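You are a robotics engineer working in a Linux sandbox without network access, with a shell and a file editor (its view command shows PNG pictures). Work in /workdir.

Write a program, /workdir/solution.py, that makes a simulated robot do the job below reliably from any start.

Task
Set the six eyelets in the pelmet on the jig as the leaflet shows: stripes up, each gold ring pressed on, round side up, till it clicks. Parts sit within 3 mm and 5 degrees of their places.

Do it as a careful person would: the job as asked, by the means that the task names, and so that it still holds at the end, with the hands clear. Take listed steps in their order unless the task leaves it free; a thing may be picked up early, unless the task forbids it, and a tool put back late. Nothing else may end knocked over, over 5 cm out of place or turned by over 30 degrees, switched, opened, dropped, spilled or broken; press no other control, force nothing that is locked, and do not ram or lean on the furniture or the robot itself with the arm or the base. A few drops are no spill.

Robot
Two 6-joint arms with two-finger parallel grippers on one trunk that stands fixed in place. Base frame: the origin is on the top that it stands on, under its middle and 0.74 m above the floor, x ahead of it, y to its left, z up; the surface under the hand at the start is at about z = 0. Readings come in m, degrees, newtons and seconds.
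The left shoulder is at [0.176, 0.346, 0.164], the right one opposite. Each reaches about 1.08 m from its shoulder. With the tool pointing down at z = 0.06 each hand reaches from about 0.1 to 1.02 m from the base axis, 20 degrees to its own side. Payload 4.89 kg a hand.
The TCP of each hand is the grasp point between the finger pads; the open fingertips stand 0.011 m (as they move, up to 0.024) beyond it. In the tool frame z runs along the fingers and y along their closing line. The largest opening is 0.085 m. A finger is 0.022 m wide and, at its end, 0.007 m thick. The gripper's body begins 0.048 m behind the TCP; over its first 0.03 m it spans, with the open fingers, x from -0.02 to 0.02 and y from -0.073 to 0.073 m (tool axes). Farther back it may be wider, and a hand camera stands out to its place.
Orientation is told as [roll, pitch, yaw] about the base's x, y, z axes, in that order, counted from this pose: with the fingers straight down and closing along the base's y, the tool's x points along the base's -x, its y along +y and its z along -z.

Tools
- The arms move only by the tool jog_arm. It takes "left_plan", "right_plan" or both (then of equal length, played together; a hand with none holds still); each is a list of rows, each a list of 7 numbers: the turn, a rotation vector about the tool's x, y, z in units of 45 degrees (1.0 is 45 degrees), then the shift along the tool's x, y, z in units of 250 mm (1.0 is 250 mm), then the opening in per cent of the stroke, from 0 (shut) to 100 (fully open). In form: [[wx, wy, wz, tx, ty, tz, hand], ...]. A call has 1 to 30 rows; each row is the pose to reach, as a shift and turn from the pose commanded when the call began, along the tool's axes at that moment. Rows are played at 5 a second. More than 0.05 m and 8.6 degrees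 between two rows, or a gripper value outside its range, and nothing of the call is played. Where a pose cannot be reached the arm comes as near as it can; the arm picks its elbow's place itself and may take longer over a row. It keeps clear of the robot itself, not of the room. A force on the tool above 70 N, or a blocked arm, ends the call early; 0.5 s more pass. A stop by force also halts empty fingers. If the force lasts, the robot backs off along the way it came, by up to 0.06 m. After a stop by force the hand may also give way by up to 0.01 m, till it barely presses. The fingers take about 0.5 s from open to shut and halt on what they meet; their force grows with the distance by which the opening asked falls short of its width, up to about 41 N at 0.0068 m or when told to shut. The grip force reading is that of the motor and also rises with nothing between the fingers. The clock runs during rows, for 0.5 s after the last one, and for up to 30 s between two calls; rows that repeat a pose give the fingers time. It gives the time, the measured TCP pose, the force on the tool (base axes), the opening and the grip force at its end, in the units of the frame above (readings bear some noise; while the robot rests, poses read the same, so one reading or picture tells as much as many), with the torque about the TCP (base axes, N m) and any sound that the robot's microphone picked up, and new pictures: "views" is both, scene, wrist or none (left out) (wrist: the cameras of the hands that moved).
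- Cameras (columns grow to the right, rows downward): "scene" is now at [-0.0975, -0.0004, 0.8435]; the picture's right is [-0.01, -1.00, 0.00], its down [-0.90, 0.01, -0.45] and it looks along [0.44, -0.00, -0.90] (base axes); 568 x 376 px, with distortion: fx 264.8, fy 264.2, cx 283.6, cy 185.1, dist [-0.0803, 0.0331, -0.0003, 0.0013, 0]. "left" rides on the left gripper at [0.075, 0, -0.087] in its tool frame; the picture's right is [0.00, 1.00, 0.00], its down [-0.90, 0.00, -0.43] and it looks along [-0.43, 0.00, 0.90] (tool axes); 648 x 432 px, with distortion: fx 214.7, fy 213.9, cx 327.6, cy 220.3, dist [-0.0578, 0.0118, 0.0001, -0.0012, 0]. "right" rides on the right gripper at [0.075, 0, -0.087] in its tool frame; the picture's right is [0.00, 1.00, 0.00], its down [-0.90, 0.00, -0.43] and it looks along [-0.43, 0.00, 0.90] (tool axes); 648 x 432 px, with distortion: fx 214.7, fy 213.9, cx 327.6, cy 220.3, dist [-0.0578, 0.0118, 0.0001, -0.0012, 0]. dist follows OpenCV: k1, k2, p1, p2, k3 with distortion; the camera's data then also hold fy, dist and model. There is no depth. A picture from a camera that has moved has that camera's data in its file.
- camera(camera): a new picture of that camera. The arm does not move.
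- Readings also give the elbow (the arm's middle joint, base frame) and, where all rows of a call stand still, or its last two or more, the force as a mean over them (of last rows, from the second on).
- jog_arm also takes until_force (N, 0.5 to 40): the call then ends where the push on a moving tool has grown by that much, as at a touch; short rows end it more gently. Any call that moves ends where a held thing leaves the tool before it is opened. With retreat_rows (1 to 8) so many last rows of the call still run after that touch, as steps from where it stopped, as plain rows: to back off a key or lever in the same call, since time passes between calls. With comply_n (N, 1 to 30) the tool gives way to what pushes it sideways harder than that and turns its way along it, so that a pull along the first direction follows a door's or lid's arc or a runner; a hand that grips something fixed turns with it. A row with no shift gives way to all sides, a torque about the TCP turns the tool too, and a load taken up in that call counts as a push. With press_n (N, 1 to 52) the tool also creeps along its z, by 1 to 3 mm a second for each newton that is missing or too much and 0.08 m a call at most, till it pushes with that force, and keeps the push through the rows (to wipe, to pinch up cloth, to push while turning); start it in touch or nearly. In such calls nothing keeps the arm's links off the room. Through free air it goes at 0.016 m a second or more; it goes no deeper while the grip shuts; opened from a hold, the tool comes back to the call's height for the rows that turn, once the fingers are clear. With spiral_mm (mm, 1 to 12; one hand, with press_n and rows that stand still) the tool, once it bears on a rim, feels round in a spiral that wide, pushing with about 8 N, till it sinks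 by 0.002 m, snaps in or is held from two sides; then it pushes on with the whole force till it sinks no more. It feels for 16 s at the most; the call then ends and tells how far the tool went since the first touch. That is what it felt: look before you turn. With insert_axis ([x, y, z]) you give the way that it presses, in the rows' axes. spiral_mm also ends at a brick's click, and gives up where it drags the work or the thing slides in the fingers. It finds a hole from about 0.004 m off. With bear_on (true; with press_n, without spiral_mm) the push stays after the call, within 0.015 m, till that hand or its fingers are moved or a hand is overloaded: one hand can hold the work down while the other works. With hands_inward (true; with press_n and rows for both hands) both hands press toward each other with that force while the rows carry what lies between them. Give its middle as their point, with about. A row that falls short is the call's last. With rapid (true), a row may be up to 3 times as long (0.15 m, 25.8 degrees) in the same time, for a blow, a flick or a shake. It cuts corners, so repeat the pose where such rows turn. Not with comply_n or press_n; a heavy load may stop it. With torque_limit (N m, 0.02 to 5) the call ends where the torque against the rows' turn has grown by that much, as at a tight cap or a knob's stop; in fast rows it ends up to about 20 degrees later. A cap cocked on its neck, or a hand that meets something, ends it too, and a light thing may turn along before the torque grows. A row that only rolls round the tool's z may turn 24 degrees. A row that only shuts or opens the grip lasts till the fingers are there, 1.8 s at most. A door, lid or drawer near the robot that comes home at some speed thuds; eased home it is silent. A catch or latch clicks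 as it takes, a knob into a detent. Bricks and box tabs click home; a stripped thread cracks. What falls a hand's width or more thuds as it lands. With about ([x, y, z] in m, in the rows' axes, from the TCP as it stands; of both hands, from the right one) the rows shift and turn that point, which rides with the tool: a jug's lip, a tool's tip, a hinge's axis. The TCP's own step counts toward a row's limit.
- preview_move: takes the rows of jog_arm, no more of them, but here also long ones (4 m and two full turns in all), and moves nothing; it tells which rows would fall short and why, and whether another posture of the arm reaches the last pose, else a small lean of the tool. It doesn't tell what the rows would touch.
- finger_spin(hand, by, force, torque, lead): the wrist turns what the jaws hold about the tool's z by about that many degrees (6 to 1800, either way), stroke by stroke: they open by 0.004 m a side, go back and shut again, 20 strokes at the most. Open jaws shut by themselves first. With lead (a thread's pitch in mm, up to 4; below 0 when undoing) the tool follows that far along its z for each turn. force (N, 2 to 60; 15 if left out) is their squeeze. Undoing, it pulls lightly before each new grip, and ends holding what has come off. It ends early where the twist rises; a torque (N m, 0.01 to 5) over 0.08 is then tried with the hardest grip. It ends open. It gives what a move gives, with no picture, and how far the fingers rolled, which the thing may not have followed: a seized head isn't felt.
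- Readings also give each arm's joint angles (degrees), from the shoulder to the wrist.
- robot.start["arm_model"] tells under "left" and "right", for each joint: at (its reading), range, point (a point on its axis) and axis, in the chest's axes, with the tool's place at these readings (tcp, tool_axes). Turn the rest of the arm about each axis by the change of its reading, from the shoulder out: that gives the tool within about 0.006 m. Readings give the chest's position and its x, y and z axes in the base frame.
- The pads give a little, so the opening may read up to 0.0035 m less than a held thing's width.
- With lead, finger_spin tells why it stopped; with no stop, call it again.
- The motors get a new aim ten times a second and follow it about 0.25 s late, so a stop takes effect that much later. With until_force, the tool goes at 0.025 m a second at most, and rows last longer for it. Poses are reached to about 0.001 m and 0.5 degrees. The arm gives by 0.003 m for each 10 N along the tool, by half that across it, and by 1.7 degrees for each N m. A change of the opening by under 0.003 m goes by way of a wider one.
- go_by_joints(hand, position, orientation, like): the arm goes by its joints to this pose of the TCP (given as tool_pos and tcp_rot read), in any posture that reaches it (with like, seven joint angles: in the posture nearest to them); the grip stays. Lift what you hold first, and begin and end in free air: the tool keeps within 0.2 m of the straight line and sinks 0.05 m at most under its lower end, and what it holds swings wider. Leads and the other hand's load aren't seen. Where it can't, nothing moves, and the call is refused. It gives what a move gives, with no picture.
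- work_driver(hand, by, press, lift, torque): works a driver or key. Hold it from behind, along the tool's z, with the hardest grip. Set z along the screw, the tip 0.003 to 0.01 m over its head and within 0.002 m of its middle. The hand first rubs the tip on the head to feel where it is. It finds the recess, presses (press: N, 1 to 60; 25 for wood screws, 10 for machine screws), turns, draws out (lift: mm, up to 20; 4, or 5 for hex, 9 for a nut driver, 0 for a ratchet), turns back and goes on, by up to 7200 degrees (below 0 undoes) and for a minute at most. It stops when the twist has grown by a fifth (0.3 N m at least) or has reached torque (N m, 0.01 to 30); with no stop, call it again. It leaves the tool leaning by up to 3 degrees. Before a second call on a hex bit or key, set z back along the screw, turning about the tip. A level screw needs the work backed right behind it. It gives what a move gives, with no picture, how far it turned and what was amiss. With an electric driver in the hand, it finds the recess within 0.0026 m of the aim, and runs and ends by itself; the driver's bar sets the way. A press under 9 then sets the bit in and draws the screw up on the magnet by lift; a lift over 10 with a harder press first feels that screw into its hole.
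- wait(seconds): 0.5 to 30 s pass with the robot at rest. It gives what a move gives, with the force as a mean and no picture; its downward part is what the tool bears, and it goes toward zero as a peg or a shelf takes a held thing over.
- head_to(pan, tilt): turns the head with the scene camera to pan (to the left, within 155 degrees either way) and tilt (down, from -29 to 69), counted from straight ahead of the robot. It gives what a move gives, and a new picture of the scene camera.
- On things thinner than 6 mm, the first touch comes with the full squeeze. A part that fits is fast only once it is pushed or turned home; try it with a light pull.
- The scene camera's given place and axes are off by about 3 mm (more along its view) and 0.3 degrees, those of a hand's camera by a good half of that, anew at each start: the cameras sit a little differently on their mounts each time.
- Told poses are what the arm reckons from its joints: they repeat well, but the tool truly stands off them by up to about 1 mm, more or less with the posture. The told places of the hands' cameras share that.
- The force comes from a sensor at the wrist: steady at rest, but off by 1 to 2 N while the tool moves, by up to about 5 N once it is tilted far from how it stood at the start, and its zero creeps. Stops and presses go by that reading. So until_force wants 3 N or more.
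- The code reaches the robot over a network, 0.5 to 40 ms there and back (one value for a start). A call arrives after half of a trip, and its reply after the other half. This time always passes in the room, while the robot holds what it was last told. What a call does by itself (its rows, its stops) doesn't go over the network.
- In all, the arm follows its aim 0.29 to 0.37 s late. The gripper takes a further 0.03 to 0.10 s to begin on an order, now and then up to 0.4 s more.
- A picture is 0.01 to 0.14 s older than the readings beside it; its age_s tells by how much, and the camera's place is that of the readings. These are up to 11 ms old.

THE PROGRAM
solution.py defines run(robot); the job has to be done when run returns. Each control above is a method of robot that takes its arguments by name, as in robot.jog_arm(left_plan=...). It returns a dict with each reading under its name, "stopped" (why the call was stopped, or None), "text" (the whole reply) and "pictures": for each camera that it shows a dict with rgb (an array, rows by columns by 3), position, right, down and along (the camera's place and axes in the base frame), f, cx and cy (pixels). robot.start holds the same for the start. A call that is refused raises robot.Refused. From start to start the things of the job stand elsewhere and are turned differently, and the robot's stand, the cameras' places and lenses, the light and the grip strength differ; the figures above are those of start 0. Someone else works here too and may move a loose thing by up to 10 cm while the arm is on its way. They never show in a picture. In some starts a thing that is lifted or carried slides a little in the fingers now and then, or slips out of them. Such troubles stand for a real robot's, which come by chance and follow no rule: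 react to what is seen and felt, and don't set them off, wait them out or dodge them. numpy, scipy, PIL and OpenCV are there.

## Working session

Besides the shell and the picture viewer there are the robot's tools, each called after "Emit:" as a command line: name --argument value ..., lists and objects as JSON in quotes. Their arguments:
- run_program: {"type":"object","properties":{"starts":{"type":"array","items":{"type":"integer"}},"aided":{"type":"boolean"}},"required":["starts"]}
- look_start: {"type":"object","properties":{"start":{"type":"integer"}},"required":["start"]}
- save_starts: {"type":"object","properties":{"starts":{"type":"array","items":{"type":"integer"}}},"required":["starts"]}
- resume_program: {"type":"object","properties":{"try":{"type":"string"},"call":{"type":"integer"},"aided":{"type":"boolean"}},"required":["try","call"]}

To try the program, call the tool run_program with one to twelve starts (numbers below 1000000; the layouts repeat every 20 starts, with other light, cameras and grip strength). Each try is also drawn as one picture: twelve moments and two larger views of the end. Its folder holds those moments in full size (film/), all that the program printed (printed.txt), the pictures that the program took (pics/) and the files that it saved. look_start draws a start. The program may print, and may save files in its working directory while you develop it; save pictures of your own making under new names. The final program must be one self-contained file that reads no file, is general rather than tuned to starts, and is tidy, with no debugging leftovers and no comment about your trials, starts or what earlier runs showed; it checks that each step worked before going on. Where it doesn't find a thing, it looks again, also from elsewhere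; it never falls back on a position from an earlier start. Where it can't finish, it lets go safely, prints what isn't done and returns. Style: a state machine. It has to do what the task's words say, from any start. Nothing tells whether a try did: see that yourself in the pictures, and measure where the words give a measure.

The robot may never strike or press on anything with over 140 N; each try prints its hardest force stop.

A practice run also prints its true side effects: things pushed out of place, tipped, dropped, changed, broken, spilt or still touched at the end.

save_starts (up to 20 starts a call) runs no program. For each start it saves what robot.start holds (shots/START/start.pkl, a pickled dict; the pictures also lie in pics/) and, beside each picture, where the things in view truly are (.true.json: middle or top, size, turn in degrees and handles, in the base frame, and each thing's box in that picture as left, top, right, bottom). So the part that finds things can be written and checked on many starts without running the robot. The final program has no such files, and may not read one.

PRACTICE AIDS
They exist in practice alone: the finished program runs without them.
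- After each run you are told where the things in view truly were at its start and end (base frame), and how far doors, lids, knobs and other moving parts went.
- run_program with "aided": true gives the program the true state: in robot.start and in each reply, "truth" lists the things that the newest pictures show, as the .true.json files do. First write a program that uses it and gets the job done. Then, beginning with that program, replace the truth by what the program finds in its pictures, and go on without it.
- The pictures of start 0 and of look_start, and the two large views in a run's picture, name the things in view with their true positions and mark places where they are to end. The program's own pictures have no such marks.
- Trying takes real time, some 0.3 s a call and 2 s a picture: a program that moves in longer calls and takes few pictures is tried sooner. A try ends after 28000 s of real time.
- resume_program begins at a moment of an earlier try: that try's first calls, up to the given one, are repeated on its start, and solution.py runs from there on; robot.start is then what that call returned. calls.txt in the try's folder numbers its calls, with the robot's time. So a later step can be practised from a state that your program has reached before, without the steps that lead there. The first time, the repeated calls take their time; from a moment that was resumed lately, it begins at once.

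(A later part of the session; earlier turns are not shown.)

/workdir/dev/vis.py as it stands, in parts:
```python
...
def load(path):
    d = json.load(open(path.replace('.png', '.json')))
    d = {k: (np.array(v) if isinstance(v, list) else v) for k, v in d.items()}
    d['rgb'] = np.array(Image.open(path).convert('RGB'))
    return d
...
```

Emit:
run_program --starts '[0,1,2,3,5,7]' --aided true

```text
start 0: the program ran to its end; ended at 290 s after 172 calls; force stops 0; side effects: none; picture: runs/011_start0/film.png
truly, at the start (base frame, m): buckram strip middle [0.414, 0.277, 0.025], turned -90.0 degrees; striped pelmet middle [0.409, -0.215, 0.026], turned -90.0 degrees; eyelet collar middle [0.197, 0.446, 0.014], turned -89.0 degrees; eyelet collar middle [0.198, 0.373, 0.014], turned -89.0 degrees; eyelet collar middle [0.2, 0.3, 0.014], turned -89.0 degrees; eyelet collar middle [0.269, 0.447, 0.014], turned -89.0 degrees; eyelet collar middle [0.27, 0.374, 0.014], turned -89.0 degrees; eyelet collar middle [0.272, 0.301, 0.014], turned -89.0 degrees; eyelet ring middle [0.204, -0.306, 0.009], turned -91.0 degrees; eyelet ring middle [0.203, -0.379, 0.009], turned -91.0 degrees; eyelet ring middle [0.276, -0.306, 0.009], turned -91.0 degrees; eyelet ring middle [0.275, -0.379, 0.009], turned -91.0 degrees; eyelet ring middle [0.275, -0.452, 0.009], turned -91.0 degrees; leaflet middle [0.595, 0.045, 0.133], turned -92.0 degrees; pelmet rest middle [0.41, -0.215, 0.012], turned -90.0 degrees; back ring tray middle [0.234, 0.374, 0.005], turned -89.0 degrees
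truly, at the end (base frame, m): buckram strip middle [0.271, 0.01, 0.029], turned -90.0 degrees; striped pelmet middle [0.243, 0.01, 0.031], turned -90.0 degrees; eyelet collar middle [0.27, 0.185, 0.029], turned -130.0 degrees; eyelet collar middle [0.271, 0.115, 0.029], turned -101.0 degrees; eyelet collar middle [0.27, 0.045, 0.029], turned -79.0 degrees; eyelet collar middle [0.271, -0.026, 0.029], turned -126.0 degrees; eyelet collar middle [0.271, -0.094, 0.029], turned -107.0 degrees; eyelet collar middle [0.27, -0.165, 0.029], turned -90.0 degrees; eyelet ring middle [0.271, -0.026, 0.037], turned -99.0 degrees; eyelet ring middle [0.271, -0.094, 0.037], turned -77.0 degrees; eyelet ring middle [0.27, -0.165, 0.037], turned -50.0 degrees; eyelet ring middle [0.27, 0.185, 0.037], turned -88.0 degrees; eyelet ring middle [0.271, 0.115, 0.037], turned -70.0 degrees; eyelet ring middle [0.27, 0.045, 0.037], turned -52.0 degrees; buckram rest middle [0.414, 0.277, 0.012], turned -90.0 degrees; front ring tray middle [0.242, -0.372, 0.005], turned -92.0 degrees
271, 0.374, 0.055] 0 0.0291
    in hand off [ 0.6 -0.4  0.2] 0
    vs plan [-0.4 -0.2 -0.2] False
    placed [0.27, -0.095, 0.029] 0
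eyelet collar 2 from [0.269, 0.447, 0.014] lifted [0.269, 0.447, 0.054] 0 0.0295
    in hand off [ 0.5 -0.1  0.2] 0
    vs plan [-0.2 -0.   0.5] False
    placed [0.27, -0.025, 0.029] 0
eyelet collar 3 from [0.2, 0.3, 0.014] lifted [0.2, 0.3, 0.055] 0 0.0291
    in hand off [0.7 0.3 0.5] 0
    vs plan [ 0.5 -0.4  0.3] False
    placed [0.271, 0.045, 0.029] 0
eyelet collar 4 from [0.198, 0.373, 0.014] lifted [0.198, 0.373, 0.054] 0 0.0291
    in hand off [ 0.8 -0.4  0.4] 0
    vs plan [ 0.1 -0.1  0.2] False
    placed [0.271, 0.115, 0.029] 0
eyelet collar 5 from [0.197, 0.446, 0.014] lifted [0.197, 0.446, 0.054] 0 0.0295
    in hand off [-0.2 -0.6  0.1] 0
    vs plan [-0.2  0.4 -0. ] False
    placed [0.27, 0.185, 0.029] 0
    buckram strip [[0.414, 0.277, 0.06, -90.0, 0]]
    buckram strip [[0.27, 0.01, 0.058, -90.0, 0]]
    buckram strip [[0.27, 0.01, 0.029, -90.0, 0]]
    striped pelmet [[0.409, -0.215, 0.061, -90.0, 0]]
    striped pelmet [[0.243, 0.01, 0.059, -90.0, 0]]
    striped pelmet [[0.243, 0.01, 0.031, -90.0, 0]]
eyelet ring 0 from [0.276, -0.306, 0.009] lifted [0.276, -0.306, 0.049] 0 0.044
    in hand off [-0.4 -0.4  0.3] 0
  !! call 119 t 198.1 ['heard: snap']
    vs plan [ 0.3  0.4 -0.3] True
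    placed [0.27, 0.185, 0.037] 0
eyelet ring 1 from [0.275, -0.379, 0.009] lifted [0.275, -0.379, 0.05] 0 0.044
    in hand off [-0.1  0.3  0.5] 2
  !! call 128 t 215.5 ['heard: snap']
    vs plan [ 0.7 -0.2  0.3] True
    placed [0.271, 0.115, 0.037] 0
eyelet ring 2 from [0.275, -0.452, 0.009] lifted [0.274, -0.452, 0.049] 0 0.0437
    in hand off [-0.4 -0.8  0.2] 1
  !! call 137 t 232.8 ['heard: snap']
    vs plan [ 0.4 -0.2  0.4] True
    placed [0.27, 0.045, 0.037] 0
eyelet ring 3 from [0.204, -0.306, 0.009] lifted [0.204, -0.306, 0.05] 0 0.0437
    in hand off [ 0.  -0.6 -0. ] 0
  !! call 148 t 250.3 ['heard: snap']
    vs plan [ 0.4 -0.4  0.4] True
    placed [0.271, -0.026, 0.037] 0
eyelet ring 4 from [0.203, -0.379, 0.009] lifted [0.203, -0.379, 0.05] 0 0.044
    in hand off [0.2 0.3 0.7] 0
  !! call 159 t 267.6 ['heard: snap']
    vs plan [0.3 0.7 0.3] True
    placed [0.271, -0.094, 0.037] 0
eyelet ring 5 from [0.203, -0.452, 0.009] lifted [0.202, -0.452, 0.048] 0 0.0437
    in hand off [-0.1 -0.3  0.6] 0
  !! call 169 t 284.1 ['heard: snap']
    vs plan [ 0.2  0.  -0.6] True
    placed [0.27, -0.165, 0.037] 0

start 1: the program ran to its end; ended at 304 s after 174 calls; force stops 0; side effects: none; picture: runs/011_start1/film.png
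truly, at the start (base frame, m): buckram strip middle [0.414, 0.257, 0.025], turned -93.0 degrees; striped pelmet middle [0.409, -0.215, 0.026], turned -90.0 degrees; eyelet collar middle [0.216, 0.39, 0.014], turned -90.0 degrees; eyelet collar middle [0.216, 0.317, 0.014], turned -90.0 degrees; eyelet collar middle [0.288, 0.463, 0.014], turned -90.0 degrees; eyelet collar middle [0.288, 0.39, 0.014], turned -90.0 degrees; eyelet collar middle [0.288, 0.317, 0.014], turned -90.0 degrees; eyelet ring middle [0.198, -0.301, 0.009], turned -86.0 degrees; eyelet ring middle [0.202, -0.374, 0.009], turned -86.0 degrees; eyelet ring middle [0.207, -0.447, 0.009], turned -86.0 degrees; eyelet ring middle [0.27, -0.297, 0.009], turned -86.0 degrees; eyelet ring middle [0.274, -0.37, 0.009], turned -86.0 degrees; eyelet ring middle [0.279, -0.443, 0.009], turned -86.0 degrees; leaflet middle [0.588, 0.05, 0.133], turned -90.0 degrees; pelmet rest middle [0.41, -0.215, 0.012], turned -90.0 degrees; buckram rest middle [0.414, 0.257, 0.012], turned -93.0 degrees
truly, at the end (base frame, m): buckram strip middle [0.271, 0.01, 0.029], turned -90.0 degrees; striped pelmet middle [0.243, 0.01, 0.031], turned -90.0 degrees; eyelet collar middle [0.27, 0.185, 0.029], turned -136.0 degrees; eyelet collar middle [0.27, 0.115, 0.029], turned -108.0 degrees; eyelet collar middle [0.27, 0.045, 0.029], turned -86.0 degrees; eyelet collar middle [0.27, -0.025, 0.029], turned -132.0 degrees; eyelet collar middle [0.27, -0.095, 0.029], turned -111.0 degrees; eyelet collar middle [0.27, -0.165, 0.029], turned -96.0 degrees; eyelet ring middle [0.27, -0.025, 0.037], turned -97.0 degrees; eyelet ring middle [0.27, -0.095, 0.037], turned -79.0 degrees; eyelet ring middle [0.27, -0.165, 0.037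], turned -51.0 degrees; eyelet ring middle [0.27, 0.185, 0.037], turned -86.0 degrees; eyelet ring middle [0.27, 0.114, 0.039], turned -70.0 degrees; buckram rest middle [0.414, 0.257, 0.012], turned -93.0 degrees; back ring tray middle [0.252, 0.39, 0.005], turned -90.0 degrees; front ring tray middle [0.239, -0.364, 0.005], turned -87.0 degrees
7, -0.165, 0.029] 0
eyelet collar 1 from [0.288, 0.39, 0.014] lifted [0.287, 0.39, 0.054] 0 0.0296
    in hand off [-0.2  0.1  0.5] 0
    vs plan [ 0.4  0.6 -0.2] False
    placed [0.27, -0.094, 0.029] 0
eyelet collar 2 from [0.288, 0.463, 0.014] lifted [0.287, 0.463, 0.055] 0 0.0292
    in hand off [-0.9  0.6 -0.1] 0
    vs plan [-0.6 -0.6  4.4] False
    placed [0.269, -0.025, 0.032] 7
eyelet collar 3 from [0.216, 0.317, 0.014] lifted [0.216, 0.317, 0.055] 0 0.0299
    in hand off [-0.5  0.2 -0.3] 0
    vs plan [-0.1 -0.5  0.3] False
    placed [0.27, 0.044, 0.029] 0
eyelet collar 4 from [0.216, 0.39, 0.014] lifted [0.216, 0.39, 0.054] 0 0.0292
    in hand off [-0.2  0.2  0.5] 0
    vs plan [-0.3  0.7  4.6] False
    placed [0.269, 0.115, 0.032] 7
eyelet collar 5 from [0.216, 0.463, 0.014] lifted [0.215, 0.463, 0.054] 0 0.0287
    in hand off [-1.4  1.   0.6] 0
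    vs plan [0.1 0.1 0.2] False
    placed [0.27, 0.185, 0.029] 0
    buckram strip [[0.414, 0.257, 0.06, -93.0, 0]]
    buckram strip [[0.269, 0.01, 0.058, -90.0, 0]]
    buckram strip [[0.27, 0.009, 0.033, -90.0, 5]]
    striped pelmet [[0.409, -0.215, 0.061, -90.0, 0]]
    striped pelmet [[0.242, 0.011, 0.059, -90.0, 0]]
    striped pelmet [[0.242, 0.01, 0.036, -90.0, 1]]
eyelet ring 0 from [0.27, -0.297, 0.009] lifted [0.27, -0.297, 0.049] 0 0.044
    in hand off [-0.2  0.2  0.1] 0
  !! call 118 t 205.4 ['heard: snap']
    vs plan [0.2 0.6 0.5] True
    placed [0.27, 0.185, 0.038] 1
eyelet ring 1 from [0.274, -0.37, 0.009] lifted [0.274, -0.37, 0.049] 0 0.0435
    in hand off [ 0.7 -0.4  0.5] 0
    vs plan [ 0.3 -0.5  1.8] False
    placed [0.27, 0.115, 0.039] 1
eyelet ring 2 from [0.279, -0.443, 0.009] lifted [0.277, -0.443, 0.047] 1 0.0435
    in hand off [-0.9 -0.2  0.1] 1
    vs plan [ 0.2 -0.1  1.9] False
    placed [0.27, 0.045, 0.039] 0
eyelet ring 3 from [0.199, -0.291, 0.009] lifted [0.199, -0.291, 0.049] 0 0.0435
    in hand off [0.1 0.2 0.3] 0
  !! call 149 t 261.4 ['heard: snap']
    vs plan [ 0.1 -0.1  0. ] True
    placed [0.27, -0.025, 0.037] 0
eyelet ring 4 from [0.203, -0.364, 0.009] lifted [0.203, -0.363, 0.049] 0 0.044
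    in hand off [ 0.1 -0.2  0.2] 0
  !! call 160 t 279.4 ['heard: snap']
    vs plan [0.3 0.3 0.3] True
    placed [0.27, -0.095, 0.037] 0
eyelet ring 5 from [0.207, -0.438, 0.009] lifted [0.207, -0.438, 0.049] 0 0.0435
    in hand off [-0.7 -0.2  0.3] 0
  !! call 171 t 297.5 ['heard: snap']
    vs plan [ 0.  -0.4  0.6] True
    placed [0.27, -0.165, 0.037] 0

start 2: the program ran to its end; ended at 296 s after 171 calls; force stops 0; side effects: none; picture: runs/011_start2/film.png
truly, at the start (base frame, m): buckram strip middle [0.406, 0.272, 0.025], turned -89.0 degrees; striped pelmet middle [0.395, -0.22, 0.026], turned -91.0 degrees; eyelet collar middle [0.203, 0.379, 0.014], turned -92.0 degrees; eyelet collar middle [0.2, 0.306, 0.014], turned -92.0 degrees; eyelet collar middle [0.277, 0.45, 0.014], turned -92.0 degrees; eyelet collar middle [0.275, 0.377, 0.014], turned -92.0 degrees; eyelet ring middle [0.214, -0.29, 0.009], turned -90.0 degrees; eyelet ring middle [0.214, -0.363, 0.009], turned -90.0 degrees; eyelet ring middle [0.214, -0.436, 0.009], turned -90.0 degrees; eyelet ring middle [0.286, -0.29, 0.009], turned -90.0 degrees; eyelet ring middle [0.286, -0.363, 0.009], turned -90.0 degrees; eyelet ring middle [0.286, -0.436, 0.009], turned -90.0 degrees; leaflet middle [0.585, 0.028, 0.133], turned -89.0 degrees; pelmet rest middle [0.395, -0.22, 0.012], turned -91.0 degrees; buckram rest middle [0.406, 0.272, 0.012], turned -89.0 degrees; eyelet setting jig middle [0.245, 0.01, 0.019], turned -90.0 degrees
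truly, at the end (base frame, m): buckram strip middle [0.269, 0.01, 0.029], turned -90.0 degrees; striped pelmet middle [0.241, 0.011, 0.031], turned -90.0 degrees; eyelet collar middle [0.269, 0.185, 0.029], turned -135.0 degrees; eyelet collar middle [0.269, 0.116, 0.029], turned -106.0 degrees; eyelet collar middle [0.269, 0.045, 0.029], turned -82.0 degrees; eyelet collar middle [0.269, -0.025, 0.029], turned -132.0 degrees; eyelet collar middle [0.27, -0.094, 0.029], turned -111.0 degrees; eyelet collar middle [0.27, -0.165, 0.029], turned -93.0 degrees; eyelet ring middle [0.269, -0.025, 0.037], turned -100.0 degrees; eyelet ring middle [0.27, -0.094, 0.037], turned -81.0 degrees; eyelet ring middle [0.27, -0.165, 0.037], turned -54.0 degrees; eyelet ring middle [0.269, 0.185, 0.037], turned -90.0 degrees; eyelet ring middle [0.269, 0.116, 0.037], turned -74.0 degrees; buckram rest middle [0.406, 0.272, 0.012], turned -89.0 degrees; front ring tray middle [0.25, -0.363, 0.005], turned -90.0 degrees; pelmet rest middle [0.395, -0.22, 0.012], turned -91.0 degrees
.275, 0.377, 0.055] 0 0.0297
    in hand off [-0.5  0.1  0. ] 0
    vs plan [0.2 0.2 0.2] False
    placed [0.27, -0.095, 0.029] 0
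eyelet collar 2 from [0.277, 0.45, 0.014] lifted [0.277, 0.45, 0.054] 1 0.0291
    in hand off [ 0.2 -0.2  0.5] 1
    vs plan [0.2 0.1 0. ] False
    placed [0.27, -0.025, 0.029] 0
eyelet collar 3 from [0.2, 0.306, 0.014] lifted [0.2, 0.306, 0.055] 0 0.0297
    in hand off [ 0.4  0.2 -0.1] 0
    vs plan [ 0.1 -0.5  0.3] False
    placed [0.27, 0.044, 0.029] 0
eyelet collar 4 from [0.203, 0.379, 0.014] lifted [0.203, 0.379, 0.054] 0 0.0291
    in hand off [-0.3  0.4  0.4] 0
    vs plan [0.1 0.4 0.1] False
    placed [0.27, 0.115, 0.029] 0
eyelet collar 5 from [0.206, 0.452, 0.014] lifted [0.205, 0.452, 0.054] 0 0.0288
    in hand off [-0.8  0.1  0.3] 0
    vs plan [ 0.3 -0.   0.2] False
    placed [0.27, 0.185, 0.029] 0
    buckram strip [[0.405, 0.272, 0.06, -89.0, 0]]
    buckram strip [[0.269, 0.01, 0.058, -90.0, 0]]
    buckram strip [[0.27, 0.009, 0.029, -90.0, 0]]
    striped pelmet [[0.395, -0.22, 0.061, -91.0, 0]]
    striped pelmet [[0.242, 0.01, 0.058, -90.0, 0]]
    striped pelmet [[0.242, 0.01, 0.031, -90.0, 0]]
eyelet ring 0 from [0.286, -0.29, 0.009] lifted [0.285, -0.289, 0.049] 1 0.044
    in hand off [-1.1  0.7  1.5] 1
  !! call 115 t 201.4 ['heard: snap']
    vs plan [ 0.2  0.2 -0.7] True
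    placed [0.269, 0.185, 0.037] 0
eyelet ring 1 from [0.286, -0.363, 0.009] lifted [0.286, -0.363, 0.049] 0 0.044
    in hand off [-0.7 -0.3  1.1] 0
  !! call 126 t 220.4 ['heard: snap']
    vs plan [ 0.2 -0.  -0.3] True
    placed [0.269, 0.116, 0.037] 0
eyelet ring 2 from [0.286, -0.436, 0.009] lifted [0.286, -0.436, 0.049] 0 0.044
    in hand off [-1.4 -0.3  0.8] 0
  !! call 137 t 239.2 ['heard: snap']
    vs plan [ 0.3 -0.1 -0.5] True
    placed [0.269, 0.045, 0.037] 0
eyelet ring 3 from [0.214, -0.29, 0.009] lifted [0.213, -0.29, 0.049] 0 0.0437
    in hand off [-1.  -0.3  1.1] 0
  !! call 148 t 257.6 ['heard: snap']
    vs plan [0.4 0.2 0. ] True
    placed [0.269, -0.025, 0.037] 0
eyelet ring 4 from [0.214, -0.363, 0.009] lifted [0.213, -0.362, 0.049] 0 0.0437
    in hand off [-1.2 -0.2  0.8] 0
  !! call 159 t 274.6 ['heard: snap']
    vs plan [ 0.3  0.7 -0.4] True
    placed [0.27, -0.094, 0.037] 0
eyelet ring 5 from [0.214, -0.436, 0.009] lifted [0.214, -0.436, 0.049] 0 0.0437
    in hand off [-0.9  0.1 -0. ] 0
  !! call 168 t 290.0 ['heard: snap']
    vs plan [ 0.3 -0.1 -0.1] True
    placed [0.27, -0.165, 0.037] 0

start 3: the program ran to its end; ended at 311 s after 177 calls; force stops 0; side effects: none; picture: runs/011_start3/film.png
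truly, at the start (base frame, m): buckram strip middle [0.41, 0.235, 0.025], turned -90.0 degrees; striped pelmet middle [0.419, -0.259, 0.026], turned -92.0 degrees; eyelet collar middle [0.211, 0.458, 0.014], turned -89.0 degrees; eyelet collar middle [0.213, 0.385, 0.014], turned -89.0 degrees; eyelet collar middle [0.214, 0.312, 0.014], turned -89.0 degrees; eyelet collar middle [0.283, 0.459, 0.014], turned -89.0 degrees; eyelet collar middle [0.285, 0.386, 0.014], turned -89.0 degrees; eyelet collar middle [0.286, 0.313, 0.014], turned -89.0 degrees; eyelet ring middle [0.213, -0.304, 0.009], turned -93.0 degrees; eyelet ring middle [0.209, -0.377, 0.009], turned -93.0 degrees; eyelet ring middle [0.204, -0.45, 0.009], turned -93.0 degrees; eyelet ring middle [0.284, -0.308, 0.009], turned -93.0 degrees; eyelet ring middle [0.28, -0.381, 0.009], turned -93.0 degrees; eyelet ring middle [0.276, -0.454, 0.009], turned -93.0 degrees; leaflet middle [0.611, -0.033, 0.133], turned -89.0 degrees; buckram rest middle [0.41, 0.235, 0.012], turned -90.0 degrees
truly, at the end (base frame, m): buckram strip middle [0.271, 0.01, 0.029], turned -90.0 degrees; striped pelmet middle [0.243, 0.01, 0.031], turned -90.0 degrees; eyelet collar middle [0.27, 0.185, 0.029], turned -115.0 degrees; eyelet collar middle [0.271, 0.115, 0.029], turned -105.0 degrees; eyelet collar middle [0.27, 0.046, 0.029], turned -83.0 degrees; eyelet collar middle [0.27, -0.025, 0.029], turned -129.0 degrees; eyelet collar middle [0.27, -0.095, 0.029], turned -109.0 degrees; eyelet collar middle [0.271, -0.164, 0.029], turned -94.0 degrees; eyelet ring middle [0.27, -0.025, 0.037], turned -100.0 degrees; eyelet ring middle [0.27, -0.095, 0.037], turned -80.0 degrees; eyelet ring middle [0.271, -0.164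, 0.037], turned -51.0 degrees; eyelet ring middle [0.27, 0.185, 0.037], turned -90.0 degrees; eyelet ring middle [0.271, 0.115, 0.037], turned -73.0 degrees; eyelet ring middle [0.27, 0.046, 0.037], turned -54.0 degrees; pelmet rest middle [0.42, -0.259, 0.012], turned -92.0 degrees; buckram rest middle [0.41, 0.235, 0.012], turned -90.0 degrees
 in hand off [ 0.4 -0.1  0.2] 3
    vs plan [-0.3  0.1  0.9] False
    placed [0.27, 0.115, 0.029] 0
MOVED {'name': 'eyelet collar', 'centre': [0.211, 0.458, 0.014], 'size': [0.044, 0.044, 0.018], 'yaw': -89.0, 'tilt': 0, 'foot_top_z': [0.005, 0.024]} {'name': 'eyelet collar', 'centre': [0.253, 0.41, 0.014], 'size': [0.044, 0.044, 0.018], 'yaw': -93.0, 'tilt': 0, 'foot_top_z': [0.005, 0.024]}
MOVED {'name': 'eyelet collar', 'centre': [0.253, 0.41, 0.014], 'size': [0.044, 0.044, 0.018], 'yaw': -93.0, 'tilt': 0, 'foot_top_z': [0.005, 0.024]} {'name': 'eyelet collar', 'centre': [0.273, 0.387, 0.014], 'size': [0.044, 0.044, 0.018], 'yaw': -94.0, 'tilt': 0, 'foot_top_z': [0.005, 0.024]}
eyelet collar 5 from [0.273, 0.387, 0.014] lifted [0.273, 0.387, 0.054] 0 0.0295
    in hand off [ 0.4 -0.3  0.6] 0
    vs plan [ 0.5 -0.   0. ] False
    placed [0.27, 0.185, 0.029] 0
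    buckram strip [[0.41, 0.235, 0.06, -90.0, 0]]
    buckram strip [[0.27, 0.01, 0.058, -90.0, 0]]
    buckram strip [[0.27, 0.009, 0.029, -90.0, 0]]
    striped pelmet [[0.419, -0.259, 0.061, -92.0, 0]]
    striped pelmet [[0.242, 0.009, 0.059, -90.0, 0]]
    striped pelmet [[0.243, 0.01, 0.031, -90.0, 0]]
eyelet ring 0 from [0.284, -0.308, 0.009] lifted [0.284, -0.308, 0.049] 1 0.044
    in hand off [ 0.2 -0.6  0. ] 1
  !! call 119 t 210.4 ['heard: snap']
    vs plan [-0.2  0.3  0.1] True
    placed [0.27, 0.185, 0.037] 0
eyelet ring 1 from [0.28, -0.381, 0.009] lifted [0.28, -0.382, 0.05] 0 0.044
    in hand off [ 0.6 -0.3  0.6] 0
  !! call 130 t 230.2 ['heard: snap']
    vs plan [0.4 0.1 0.2] True
    placed [0.271, 0.115, 0.037] 0
eyelet ring 2 from [0.276, -0.454, 0.009] lifted [0.276, -0.454, 0.049] 0 0.0435
    in hand off [ 0.7 -0.1  0.4] 0
  !! call 141 t 250.4 ['heard: snap']
    vs plan [-0.4  0.3  0.3] True
    placed [0.27, 0.046, 0.037] 0
eyelet ring 3 from [0.213, -0.304, 0.009] lifted [0.212, -0.305, 0.049] 0 0.0435
    in hand off [-0.7 -0.3  0.5] 0
  !! call 152 t 269.4 ['heard: snap']
    vs plan [0.1 0.6 0.1] True
    placed [0.27, -0.025, 0.037] 0
eyelet ring 4 from [0.209, -0.377, 0.009] lifted [0.209, -0.377, 0.05] 0 0.0435
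    in hand off [-0.8 -0.4  0.4] 1
  !! call 163 t 287.1 ['heard: snap']
    vs plan [0.4 0.4 0.2] True
    placed [0.27, -0.095, 0.037] 0
eyelet ring 5 from [0.204, -0.45, 0.009] lifted [0.204, -0.45, 0.049] 0 0.0435
    in hand off [0.1 0.2 0.6] 0
  !! call 174 t 304.7 ['heard: snap']
    vs plan [0.4 0.5 0. ] True
    placed [0.271, -0.164, 0.037] 0

start 5: the program ran to its end; ended at 294 s after 171 calls; force stops 0; side effects: none; picture: runs/011_start5/film.png
truly, at the start (base frame, m): buckram strip middle [0.396, 0.236, 0.025], turned -89.0 degrees; striped pelmet middle [0.406, -0.216, 0.026], turned -93.0 degrees; eyelet collar middle [0.214, 0.456, 0.014], turned -90.0 degrees; eyelet collar middle [0.214, 0.383, 0.014], turned -90.0 degrees; eyelet collar middle [0.214, 0.31, 0.014], turned -90.0 degrees; eyelet collar middle [0.286, 0.456, 0.014], turned -90.0 degrees; eyelet collar middle [0.286, 0.383, 0.014], turned -90.0 degrees; eyelet collar middle [0.286, 0.31, 0.014], turned -90.0 degrees; eyelet ring middle [0.207, -0.285, 0.009], turned -94.0 degrees; eyelet ring middle [0.202, -0.358, 0.009], turned -94.0 degrees; eyelet ring middle [0.196, -0.431, 0.009], turned -94.0 degrees; eyelet ring middle [0.279, -0.29, 0.009], turned -94.0 degrees; eyelet ring middle [0.274, -0.363, 0.009], turned -94.0 degrees; eyelet ring middle [0.268, -0.436, 0.009], turned -94.0 degrees; leaflet middle [0.61, 0.014, 0.133], turned -87.0 degrees; pelmet rest middle [0.407, -0.216, 0.012], turned -93.0 degrees
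truly, at the end (base frame, m): buckram strip middle [0.27, 0.009, 0.029], turned -90.0 degrees; striped pelmet middle [0.242, 0.009, 0.031], turned -90.0 degrees; eyelet collar middle [0.271, 0.184, 0.029], turned -135.0 degrees; eyelet collar middle [0.271, 0.115, 0.029], turned -106.0 degrees; eyelet collar middle [0.27, 0.045, 0.029], turned -86.0 degrees; eyelet collar middle [0.27, -0.025, 0.029], turned -130.0 degrees; eyelet collar middle [0.27, -0.095, 0.029], turned -110.0 degrees; eyelet collar middle [0.27, -0.165, 0.029], turned -93.0 degrees; eyelet ring middle [0.27, -0.025, 0.037], turned -104.0 degrees; eyelet ring middle [0.27, -0.095, 0.037], turned -88.0 degrees; eyelet ring middle [0.27, -0.165, 0.037], turned -60.0 degrees; eyelet ring middle [0.271, 0.184, 0.037], turned -96.0 degrees; eyelet ring middle [0.271, 0.115, 0.037], turned -79.0 degrees; eyelet ring middle [0.27, 0.045, 0.037], turned -60.0 degrees; buckram rest middle [0.396, 0.236, 0.012], turned -89.0 degrees; back ring tray middle [0.25, 0.383, 0.005], turned -90.0 degrees
 [0.286, 0.383, 0.055] 0 0.0296
    in hand off [ 0.2 -0.1  0.1] 0
    vs plan [ 0.4  0.6 -0.2] False
    placed [0.271, -0.094, 0.029] 0
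eyelet collar 2 from [0.286, 0.456, 0.014] lifted [0.286, 0.456, 0.054] 0 0.0296
    in hand off [ 0.4 -0.   0.4] 0
    vs plan [-0.   0.5 -0.1] False
    placed [0.27, -0.024, 0.029] 0
eyelet collar 3 from [0.214, 0.31, 0.014] lifted [0.214, 0.31, 0.054] 0 0.0296
    in hand off [-0.5  0.8  0.7] 0
    vs plan [-0.9  0.7  4. ] False
    placed [0.269, 0.046, 0.032] 9
eyelet collar 4 from [0.214, 0.383, 0.014] lifted [0.214, 0.383, 0.054] 0 0.0292
    in hand off [ 0.4 -0.1  0.6] 0
    vs plan [ 0.3 -0.   0.1] False
    placed [0.27, 0.115, 0.029] 0
eyelet collar 5 from [0.214, 0.456, 0.014] lifted [0.214, 0.457, 0.055] 0 0.0292
    in hand off [0.  0.2 1. ] 0
    vs plan [ 0.7 -0.4 -0.2] False
    placed [0.271, 0.185, 0.029] 0
    buckram strip [[0.396, 0.236, 0.061, -89.0, 0]]
    buckram strip [[0.27, 0.01, 0.059, -90.0, 0]]
    buckram strip [[0.27, 0.011, 0.033, -90.0, 1]]
    striped pelmet [[0.406, -0.216, 0.06, -93.0, 0]]
    striped pelmet [[0.242, 0.01, 0.059, -90.0, 0]]
    striped pelmet [[0.241, 0.01, 0.035, -90.0, 5]]
eyelet ring 0 from [0.279, -0.29, 0.009] lifted [0.279, -0.29, 0.05] 1 0.0437
    in hand off [-0.6 -0.   0.7] 0
  !! call 115 t 198.3 ['heard: snap']
    vs plan [-0.   0.4  0.7] True
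    placed [0.271, 0.184, 0.037] 0
eyelet ring 1 from [0.274, -0.363, 0.009] lifted [0.273, -0.363, 0.05] 0 0.044
    in hand off [-0.9  0.3  0.5] 0
  !! call 126 t 217.1 ['heard: snap']
    vs plan [1.2 0.3 0.2] True
    placed [0.271, 0.115, 0.037] 0
eyelet ring 2 from [0.268, -0.436, 0.009] lifted [0.267, -0.436, 0.05] 1 0.044
    in hand off [-0.6 -0.1 -0.1] 1
  !! call 137 t 236.6 ['heard: snap']
    vs plan [-0.1 -0.3 -0. ] True
    placed [0.27, 0.045, 0.037] 0
eyelet ring 3 from [0.207, -0.285, 0.009] lifted [0.207, -0.285, 0.049] 0 0.044
    in hand off [0.3 0.1 0.8] 1
  !! call 146 t 253.0 ['heard: snap']
    vs plan [0.1 0.3 0. ] True
    placed [0.27, -0.025, 0.037] 0
eyelet ring 4 from [0.202, -0.358, 0.009] lifted [0.202, -0.358, 0.049] 0 0.044
    in hand off [-0.2  0.1  0.3] 1
  !! call 157 t 270.4 ['heard: snap']
    vs plan [ 0.1  0.4 -0.1] True
    placed [0.27, -0.095, 0.037] 0
eyelet ring 5 from [0.196, -0.431, 0.009] lifted [0.196, -0.43, 0.049] 0 0.044
    in hand off [0.3 0.7 0.5] 0
  !! call 168 t 287.8 ['heard: snap']
    vs plan [-0.4 -0.4  0.2] True
    placed [0.27, -0.165, 0.037] 0

start 7: the program ran to its end; ended at 289 s after 172 calls; force stops 0; side effects: none; picture: runs/011_start7/film.png
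truly, at the start (base frame, m): buckram strip middle [0.417, 0.281, 0.025], turned -95.0 degrees; striped pelmet middle [0.405, -0.237, 0.026], turned -94.0 degrees; eyelet collar middle [0.217, 0.458, 0.014], turned -97.0 degrees; eyelet collar middle [0.209, 0.386, 0.014], turned -97.0 degrees; eyelet collar middle [0.2, 0.313, 0.014], turned -97.0 degrees; eyelet collar middle [0.289, 0.45, 0.014], turned -97.0 degrees; eyelet collar middle [0.28, 0.377, 0.014], turned -97.0 degrees; eyelet collar middle [0.272, 0.305, 0.014], turned -97.0 degrees; eyelet ring middle [0.206, -0.377, 0.009], turned -89.0 degrees; eyelet ring middle [0.207, -0.45, 0.009], turned -89.0 degrees; eyelet ring middle [0.277, -0.303, 0.009], turned -89.0 degrees; eyelet ring middle [0.278, -0.376, 0.009], turned -89.0 degrees; eyelet ring middle [0.279, -0.449, 0.009], turned -89.0 degrees; leaflet middle [0.612, -0.015, 0.133], turned -89.0 degrees; back ring tray middle [0.245, 0.382, 0.005], turned -97.0 degrees; pelmet rest middle [0.405, -0.237, 0.012], turned -94.0 degrees
truly, at the end (base frame, m): buckram strip middle [0.27, 0.011, 0.029], turned -90.0 degrees; striped pelmet middle [0.242, 0.01, 0.031], turned -90.0 degrees; eyelet collar middle [0.27, 0.184, 0.029], turned -137.0 degrees; eyelet collar middle [0.27, 0.115, 0.029], turned -111.0 degrees; eyelet collar middle [0.27, 0.045, 0.029], turned -89.0 degrees; eyelet collar middle [0.27, -0.025, 0.029], turned -135.0 degrees; eyelet collar middle [0.27, -0.095, 0.029], turned -114.0 degrees; eyelet collar middle [0.27, -0.165, 0.029], turned -100.0 degrees; eyelet ring middle [0.27, -0.025, 0.037], turned -98.0 degrees; eyelet ring middle [0.27, -0.095, 0.037], turned -80.0 degrees; eyelet ring middle [0.27, -0.165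, 0.037], turned -48.0 degrees; eyelet ring middle [0.27, 0.184, 0.037], turned -85.0 degrees; eyelet ring middle [0.27, 0.115, 0.037], turned -71.0 degrees; buckram rest middle [0.417, 0.281, 0.012], turned -95.0 degrees; pelmet rest middle [0.405, -0.237, 0.012], turned -94.0 degrees; back ring tray middle [0.245, 0.382, 0.005], turned -97.0 degrees
d [0.28, 0.376, 0.054] 0 0.0296
    in hand off [-1.7 -1.2  0.6] 0
    vs plan [-0.6  0.   0.1] False
    placed [0.27, -0.094, 0.029] 0
eyelet collar 2 from [0.289, 0.45, 0.014] lifted [0.288, 0.449, 0.054] 0 0.0288
    in hand off [-1.   0.  -1.2] 2
    vs plan [ 1.1 -0.2  0.8] False
    placed [0.269, -0.025, 0.029] 0
eyelet collar 3 from [0.2, 0.313, 0.014] lifted [0.199, 0.313, 0.054] 0 0.03
    in hand off [-1.  -0.7  0. ] 0
    vs plan [ 0.1 -0.2  4.4] False
    placed [0.269, 0.045, 0.032] 7
eyelet collar 4 from [0.209, 0.386, 0.014] lifted [0.208, 0.385, 0.054] 0 0.0296
    in hand off [-0.5 -0.3  0.3] 0
    vs plan [-0.4 -0.2  3. ] False
    placed [0.268, 0.115, 0.032] 7
eyelet collar 5 from [0.217, 0.458, 0.014] lifted [0.217, 0.458, 0.053] 1 0.0292
    in hand off [-0.4 -1.1 -0.5] 1
    vs plan [ 0.5 -0.2  5.3] False
    placed [0.27, 0.185, 0.032] 7
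    buckram strip [[0.416, 0.28, 0.06, -95.0, 0]]
    buckram strip [[0.269, 0.009, 0.059, -90.0, 0]]
    buckram strip [[0.27, 0.011, 0.032, -90.0, 7]]
    striped pelmet [[0.405, -0.237, 0.06, -94.0, 0]]
    striped pelmet [[0.243, 0.011, 0.059, -90.0, 0]]
    striped pelmet [[0.242, 0.01, 0.036, -90.0, 1]]
eyelet ring 0 from [0.277, -0.303, 0.009] lifted [0.277, -0.303, 0.049] 0 0.044
    in hand off [-0.2 -0.6  0.8] 0
  !! call 120 t 199.2 ['heard: snap']
    vs plan [1.6 0.3 1.6] True
    placed [0.271, 0.186, 0.04] 6
eyelet ring 1 from [0.278, -0.376, 0.009] lifted [0.278, -0.376, 0.049] 0 0.0436
    in hand off [-0.3 -0.1 -0.4] 0
  !! call 131 t 217.6 ['heard: snap']
    vs plan [0.4 0.9 2.9] True
    placed [0.271, 0.116, 0.04] 7
eyelet ring 2 from [0.279, -0.449, 0.009] lifted [0.279, -0.449, 0.049] 0 0.0436
    in hand off [-0.   0.2  0.4] 0
  !! call 140 t 234.1 ['heard: snap']
    vs plan [ 0.3 -0.3  2.9] True
    placed [0.27, 0.045, 0.04] 7
eyelet ring 3 from [0.205, -0.304, 0.009] lifted [0.205, -0.305, 0.049] 0 0.0436
    in hand off [-0.3 -0.   0.5] 0
  !! call 150 t 250.6 ['heard: snap']
    vs plan [0.2 0.6 0.3] True
    placed [0.27, -0.025, 0.037] 0
eyelet ring 4 from [0.206, -0.377, 0.009] lifted [0.205, -0.377, 0.05] 0 0.044
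    in hand off [ 0.3 -0.2 -2. ] 3
  !! call 159 t 266.4 ['heard: snap']
    vs plan [0.5 0.4 1.8] True
    placed [0.27, -0.095, 0.037] 0
eyelet ring 5 from [0.207, -0.45, 0.009] lifted [0.207, -0.45, 0.049] 0 0.044
    in hand off [ 0.5 -0.2 -0.3] 0
  !! call 169 t 282.7 ['heard: snap']
    vs plan [0.2 0.1 0.2] True
    placed [0.27, -0.165, 0.037] 0
```

```bash
cd /workdir; ls runs runs/011*
```

```text
runs:
002_start4
003_start4
004_start4
005_start4
006_start4
007_start4
008_start4
009_start4
010_start4
011_start0
011_start1
011_start2
011_start3
011_start5
011_start7

runs/011_start0:
calls.txt
film
film.png
pics
printed.txt
rec.pkl
solution.py

runs/011_start1:
calls.txt
film
film.png
pics
printed.txt
rec.pkl
solution.py

runs/011_start2:
calls.txt
film
film.png
pics
printed.txt
rec.pkl
solution.py

runs/011_start3:
calls.txt
film
film.png
pics
printed.txt
rec.pkl
solution.py

runs/011_start5:
calls.txt
film
film.png
pics
printed.txt
rec.pkl
solution.py

runs/011_start7:
calls.txt
film
film.png
pics
printed.txt
rec.pkl
solution.py
```

```bash
cd /workdir && grep -h -E "LOST|MISSED|MOVED|!!" runs/011_start*/printed.txt | grep -v "heard: snap'\]" | cut -c1-200; cat > dev/recs.py <<'EOF'
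import pickle, cv2, numpy as np
def recs(run):
    R = pickle.load(open(f'/workdir/runs/{run}/rec.pkl', 'rb'))
    for r in R:
        for p in r['pics'].values(): p['rgb'] = cv2.imdecode(p['rgb'], 1)
    return R
EOF
cd dev; python3 -c "
from recs import *
for r in recs('011_start1'):
    if 'ring' in r['tag'] and 200<r['t']<255:
        print(r['t'],r['tag'],r['read']['right_tool_pos'],r['read']['right_contact_force'],[t['centre'][:2] for t in r['truth'] if ('ring' in t['name'] and t['centre'][1]<-0.25)])
"
```

```text
MOVED {'name': 'eyelet collar', 'centre': [0.211, 0.458, 0.014], 'size': [0.044, 0.044, 0.018], 'yaw': -89.0, 'tilt': 0, 'foot_top_z': [0.005, 0.024]} {'name': 'eyelet collar', 'centre': [0.253, 0.41,
MOVED {'name': 'eyelet collar', 'centre': [0.253, 0.41, 0.014], 'size': [0.044, 0.044, 0.018], 'yaw': -93.0, 'tilt': 0, 'foot_top_z': [0.005, 0.024]} {'name': 'eyelet collar', 'centre': [0.273, 0.387,
200.8 eyelet ring over [0.2734, 0.1866, 0.073] [0.3, 0.0, 0.2] [[0.198, -0.301], [0.202, -0.374], [0.207, -0.447], [0.274, -0.37], [0.279, -0.443]]
207.1 eyelet ring placed [0.2735, 0.1874, 0.0948] [0.0, -0.3, 0.5] [[0.198, -0.301], [0.202, -0.374], [0.207, -0.447], [0.274, -0.37], [0.279, -0.443]]
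210.8 eyelet ring survey [0.3595, -0.3601, 0.1305] [-0.3, 0.1, 0.0] [[0.198, -0.301], [0.202, -0.374], [0.207, -0.447], [0.274, -0.37], [0.279, -0.443], [0.238, -0.372]]
212.2 eyelet ring hover [0.2774, -0.369, 0.0612] [0.3, -0.1, 0.1] [[0.198, -0.301], [0.202, -0.374], [0.207, -0.447], [0.274, -0.37], [0.279, -0.443], [0.238, -0.372]]
217.4 eyelet ring lifted [0.2774, -0.3688, 0.0711] [-0.5, -0.1, -0.4] [[0.198, -0.301], [0.202, -0.374], [0.207, -0.447], [0.274, -0.37], [0.279, -0.443], [0.238, -0.372]]
220.9 eyelet ring over [0.2738, 0.1174, 0.0725] [-0.1, -0.7, 0.2] [[0.198, -0.301], [0.202, -0.374], [0.207, -0.447], [0.279, -0.443]]
226.9 eyelet ring placed [0.2739, 0.1165, 0.0958] [-0.4, -0.1, 0.2] [[0.198, -0.301], [0.202, -0.374], [0.207, -0.447], [0.279, -0.443]]
230.4 eyelet ring survey [0.3609, -0.3599, 0.1296] [-0.1, -0.3, -0.1] [[0.198, -0.301], [0.202, -0.374], [0.207, -0.447], [0.279, -0.443], [0.238, -0.372]]
232.1 eyelet ring hover [0.2827, -0.4432, 0.0617] [-0.1, -0.4, -0.1] [[0.198, -0.301], [0.202, -0.374], [0.207, -0.447], [0.279, -0.443], [0.238, -0.372]]
237.2 eyelet ring lifted [0.2825, -0.4432, 0.0705] [-0.3, 0.1, -1.1] [[0.199, -0.291], [0.203, -0.364], [0.207, -0.438], [0.277, -0.443], [0.239, -0.364]]
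240.7 eyelet ring over [0.2739, 0.0475, 0.074] [0.2, -0.5, 0.6] [[0.199, -0.291], [0.203, -0.364], [0.207, -0.438]]
245.0 eyelet ring placed [0.2743, 0.0473, 0.0986] [-0.4, -0.3, -0.1] [[0.199, -0.291], [0.203, -0.364], [0.207, -0.438]]
248.1 eyelet ring survey [0.36, -0.3604, 0.131] [-0.3, 0.2, 0.4] [[0.199, -0.291], [0.203, -0.364], [0.207, -0.438], [0.239, -0.364]]
250.0 eyelet ring hover [0.2016, -0.2891, 0.0612] [0.5, -0.3, 0.3] [[0.199, -0.291], [0.203, -0.364], [0.207, -0.438], [0.239, -0.364]]
254.6 eyelet ring lifted [0.202, -0.2886, 0.0714] [-0.5, 0.3, -0.1] [[0.199, -0.291], [0.203, -0.364], [0.207, -0.438], [0.239, -0.364]]
```

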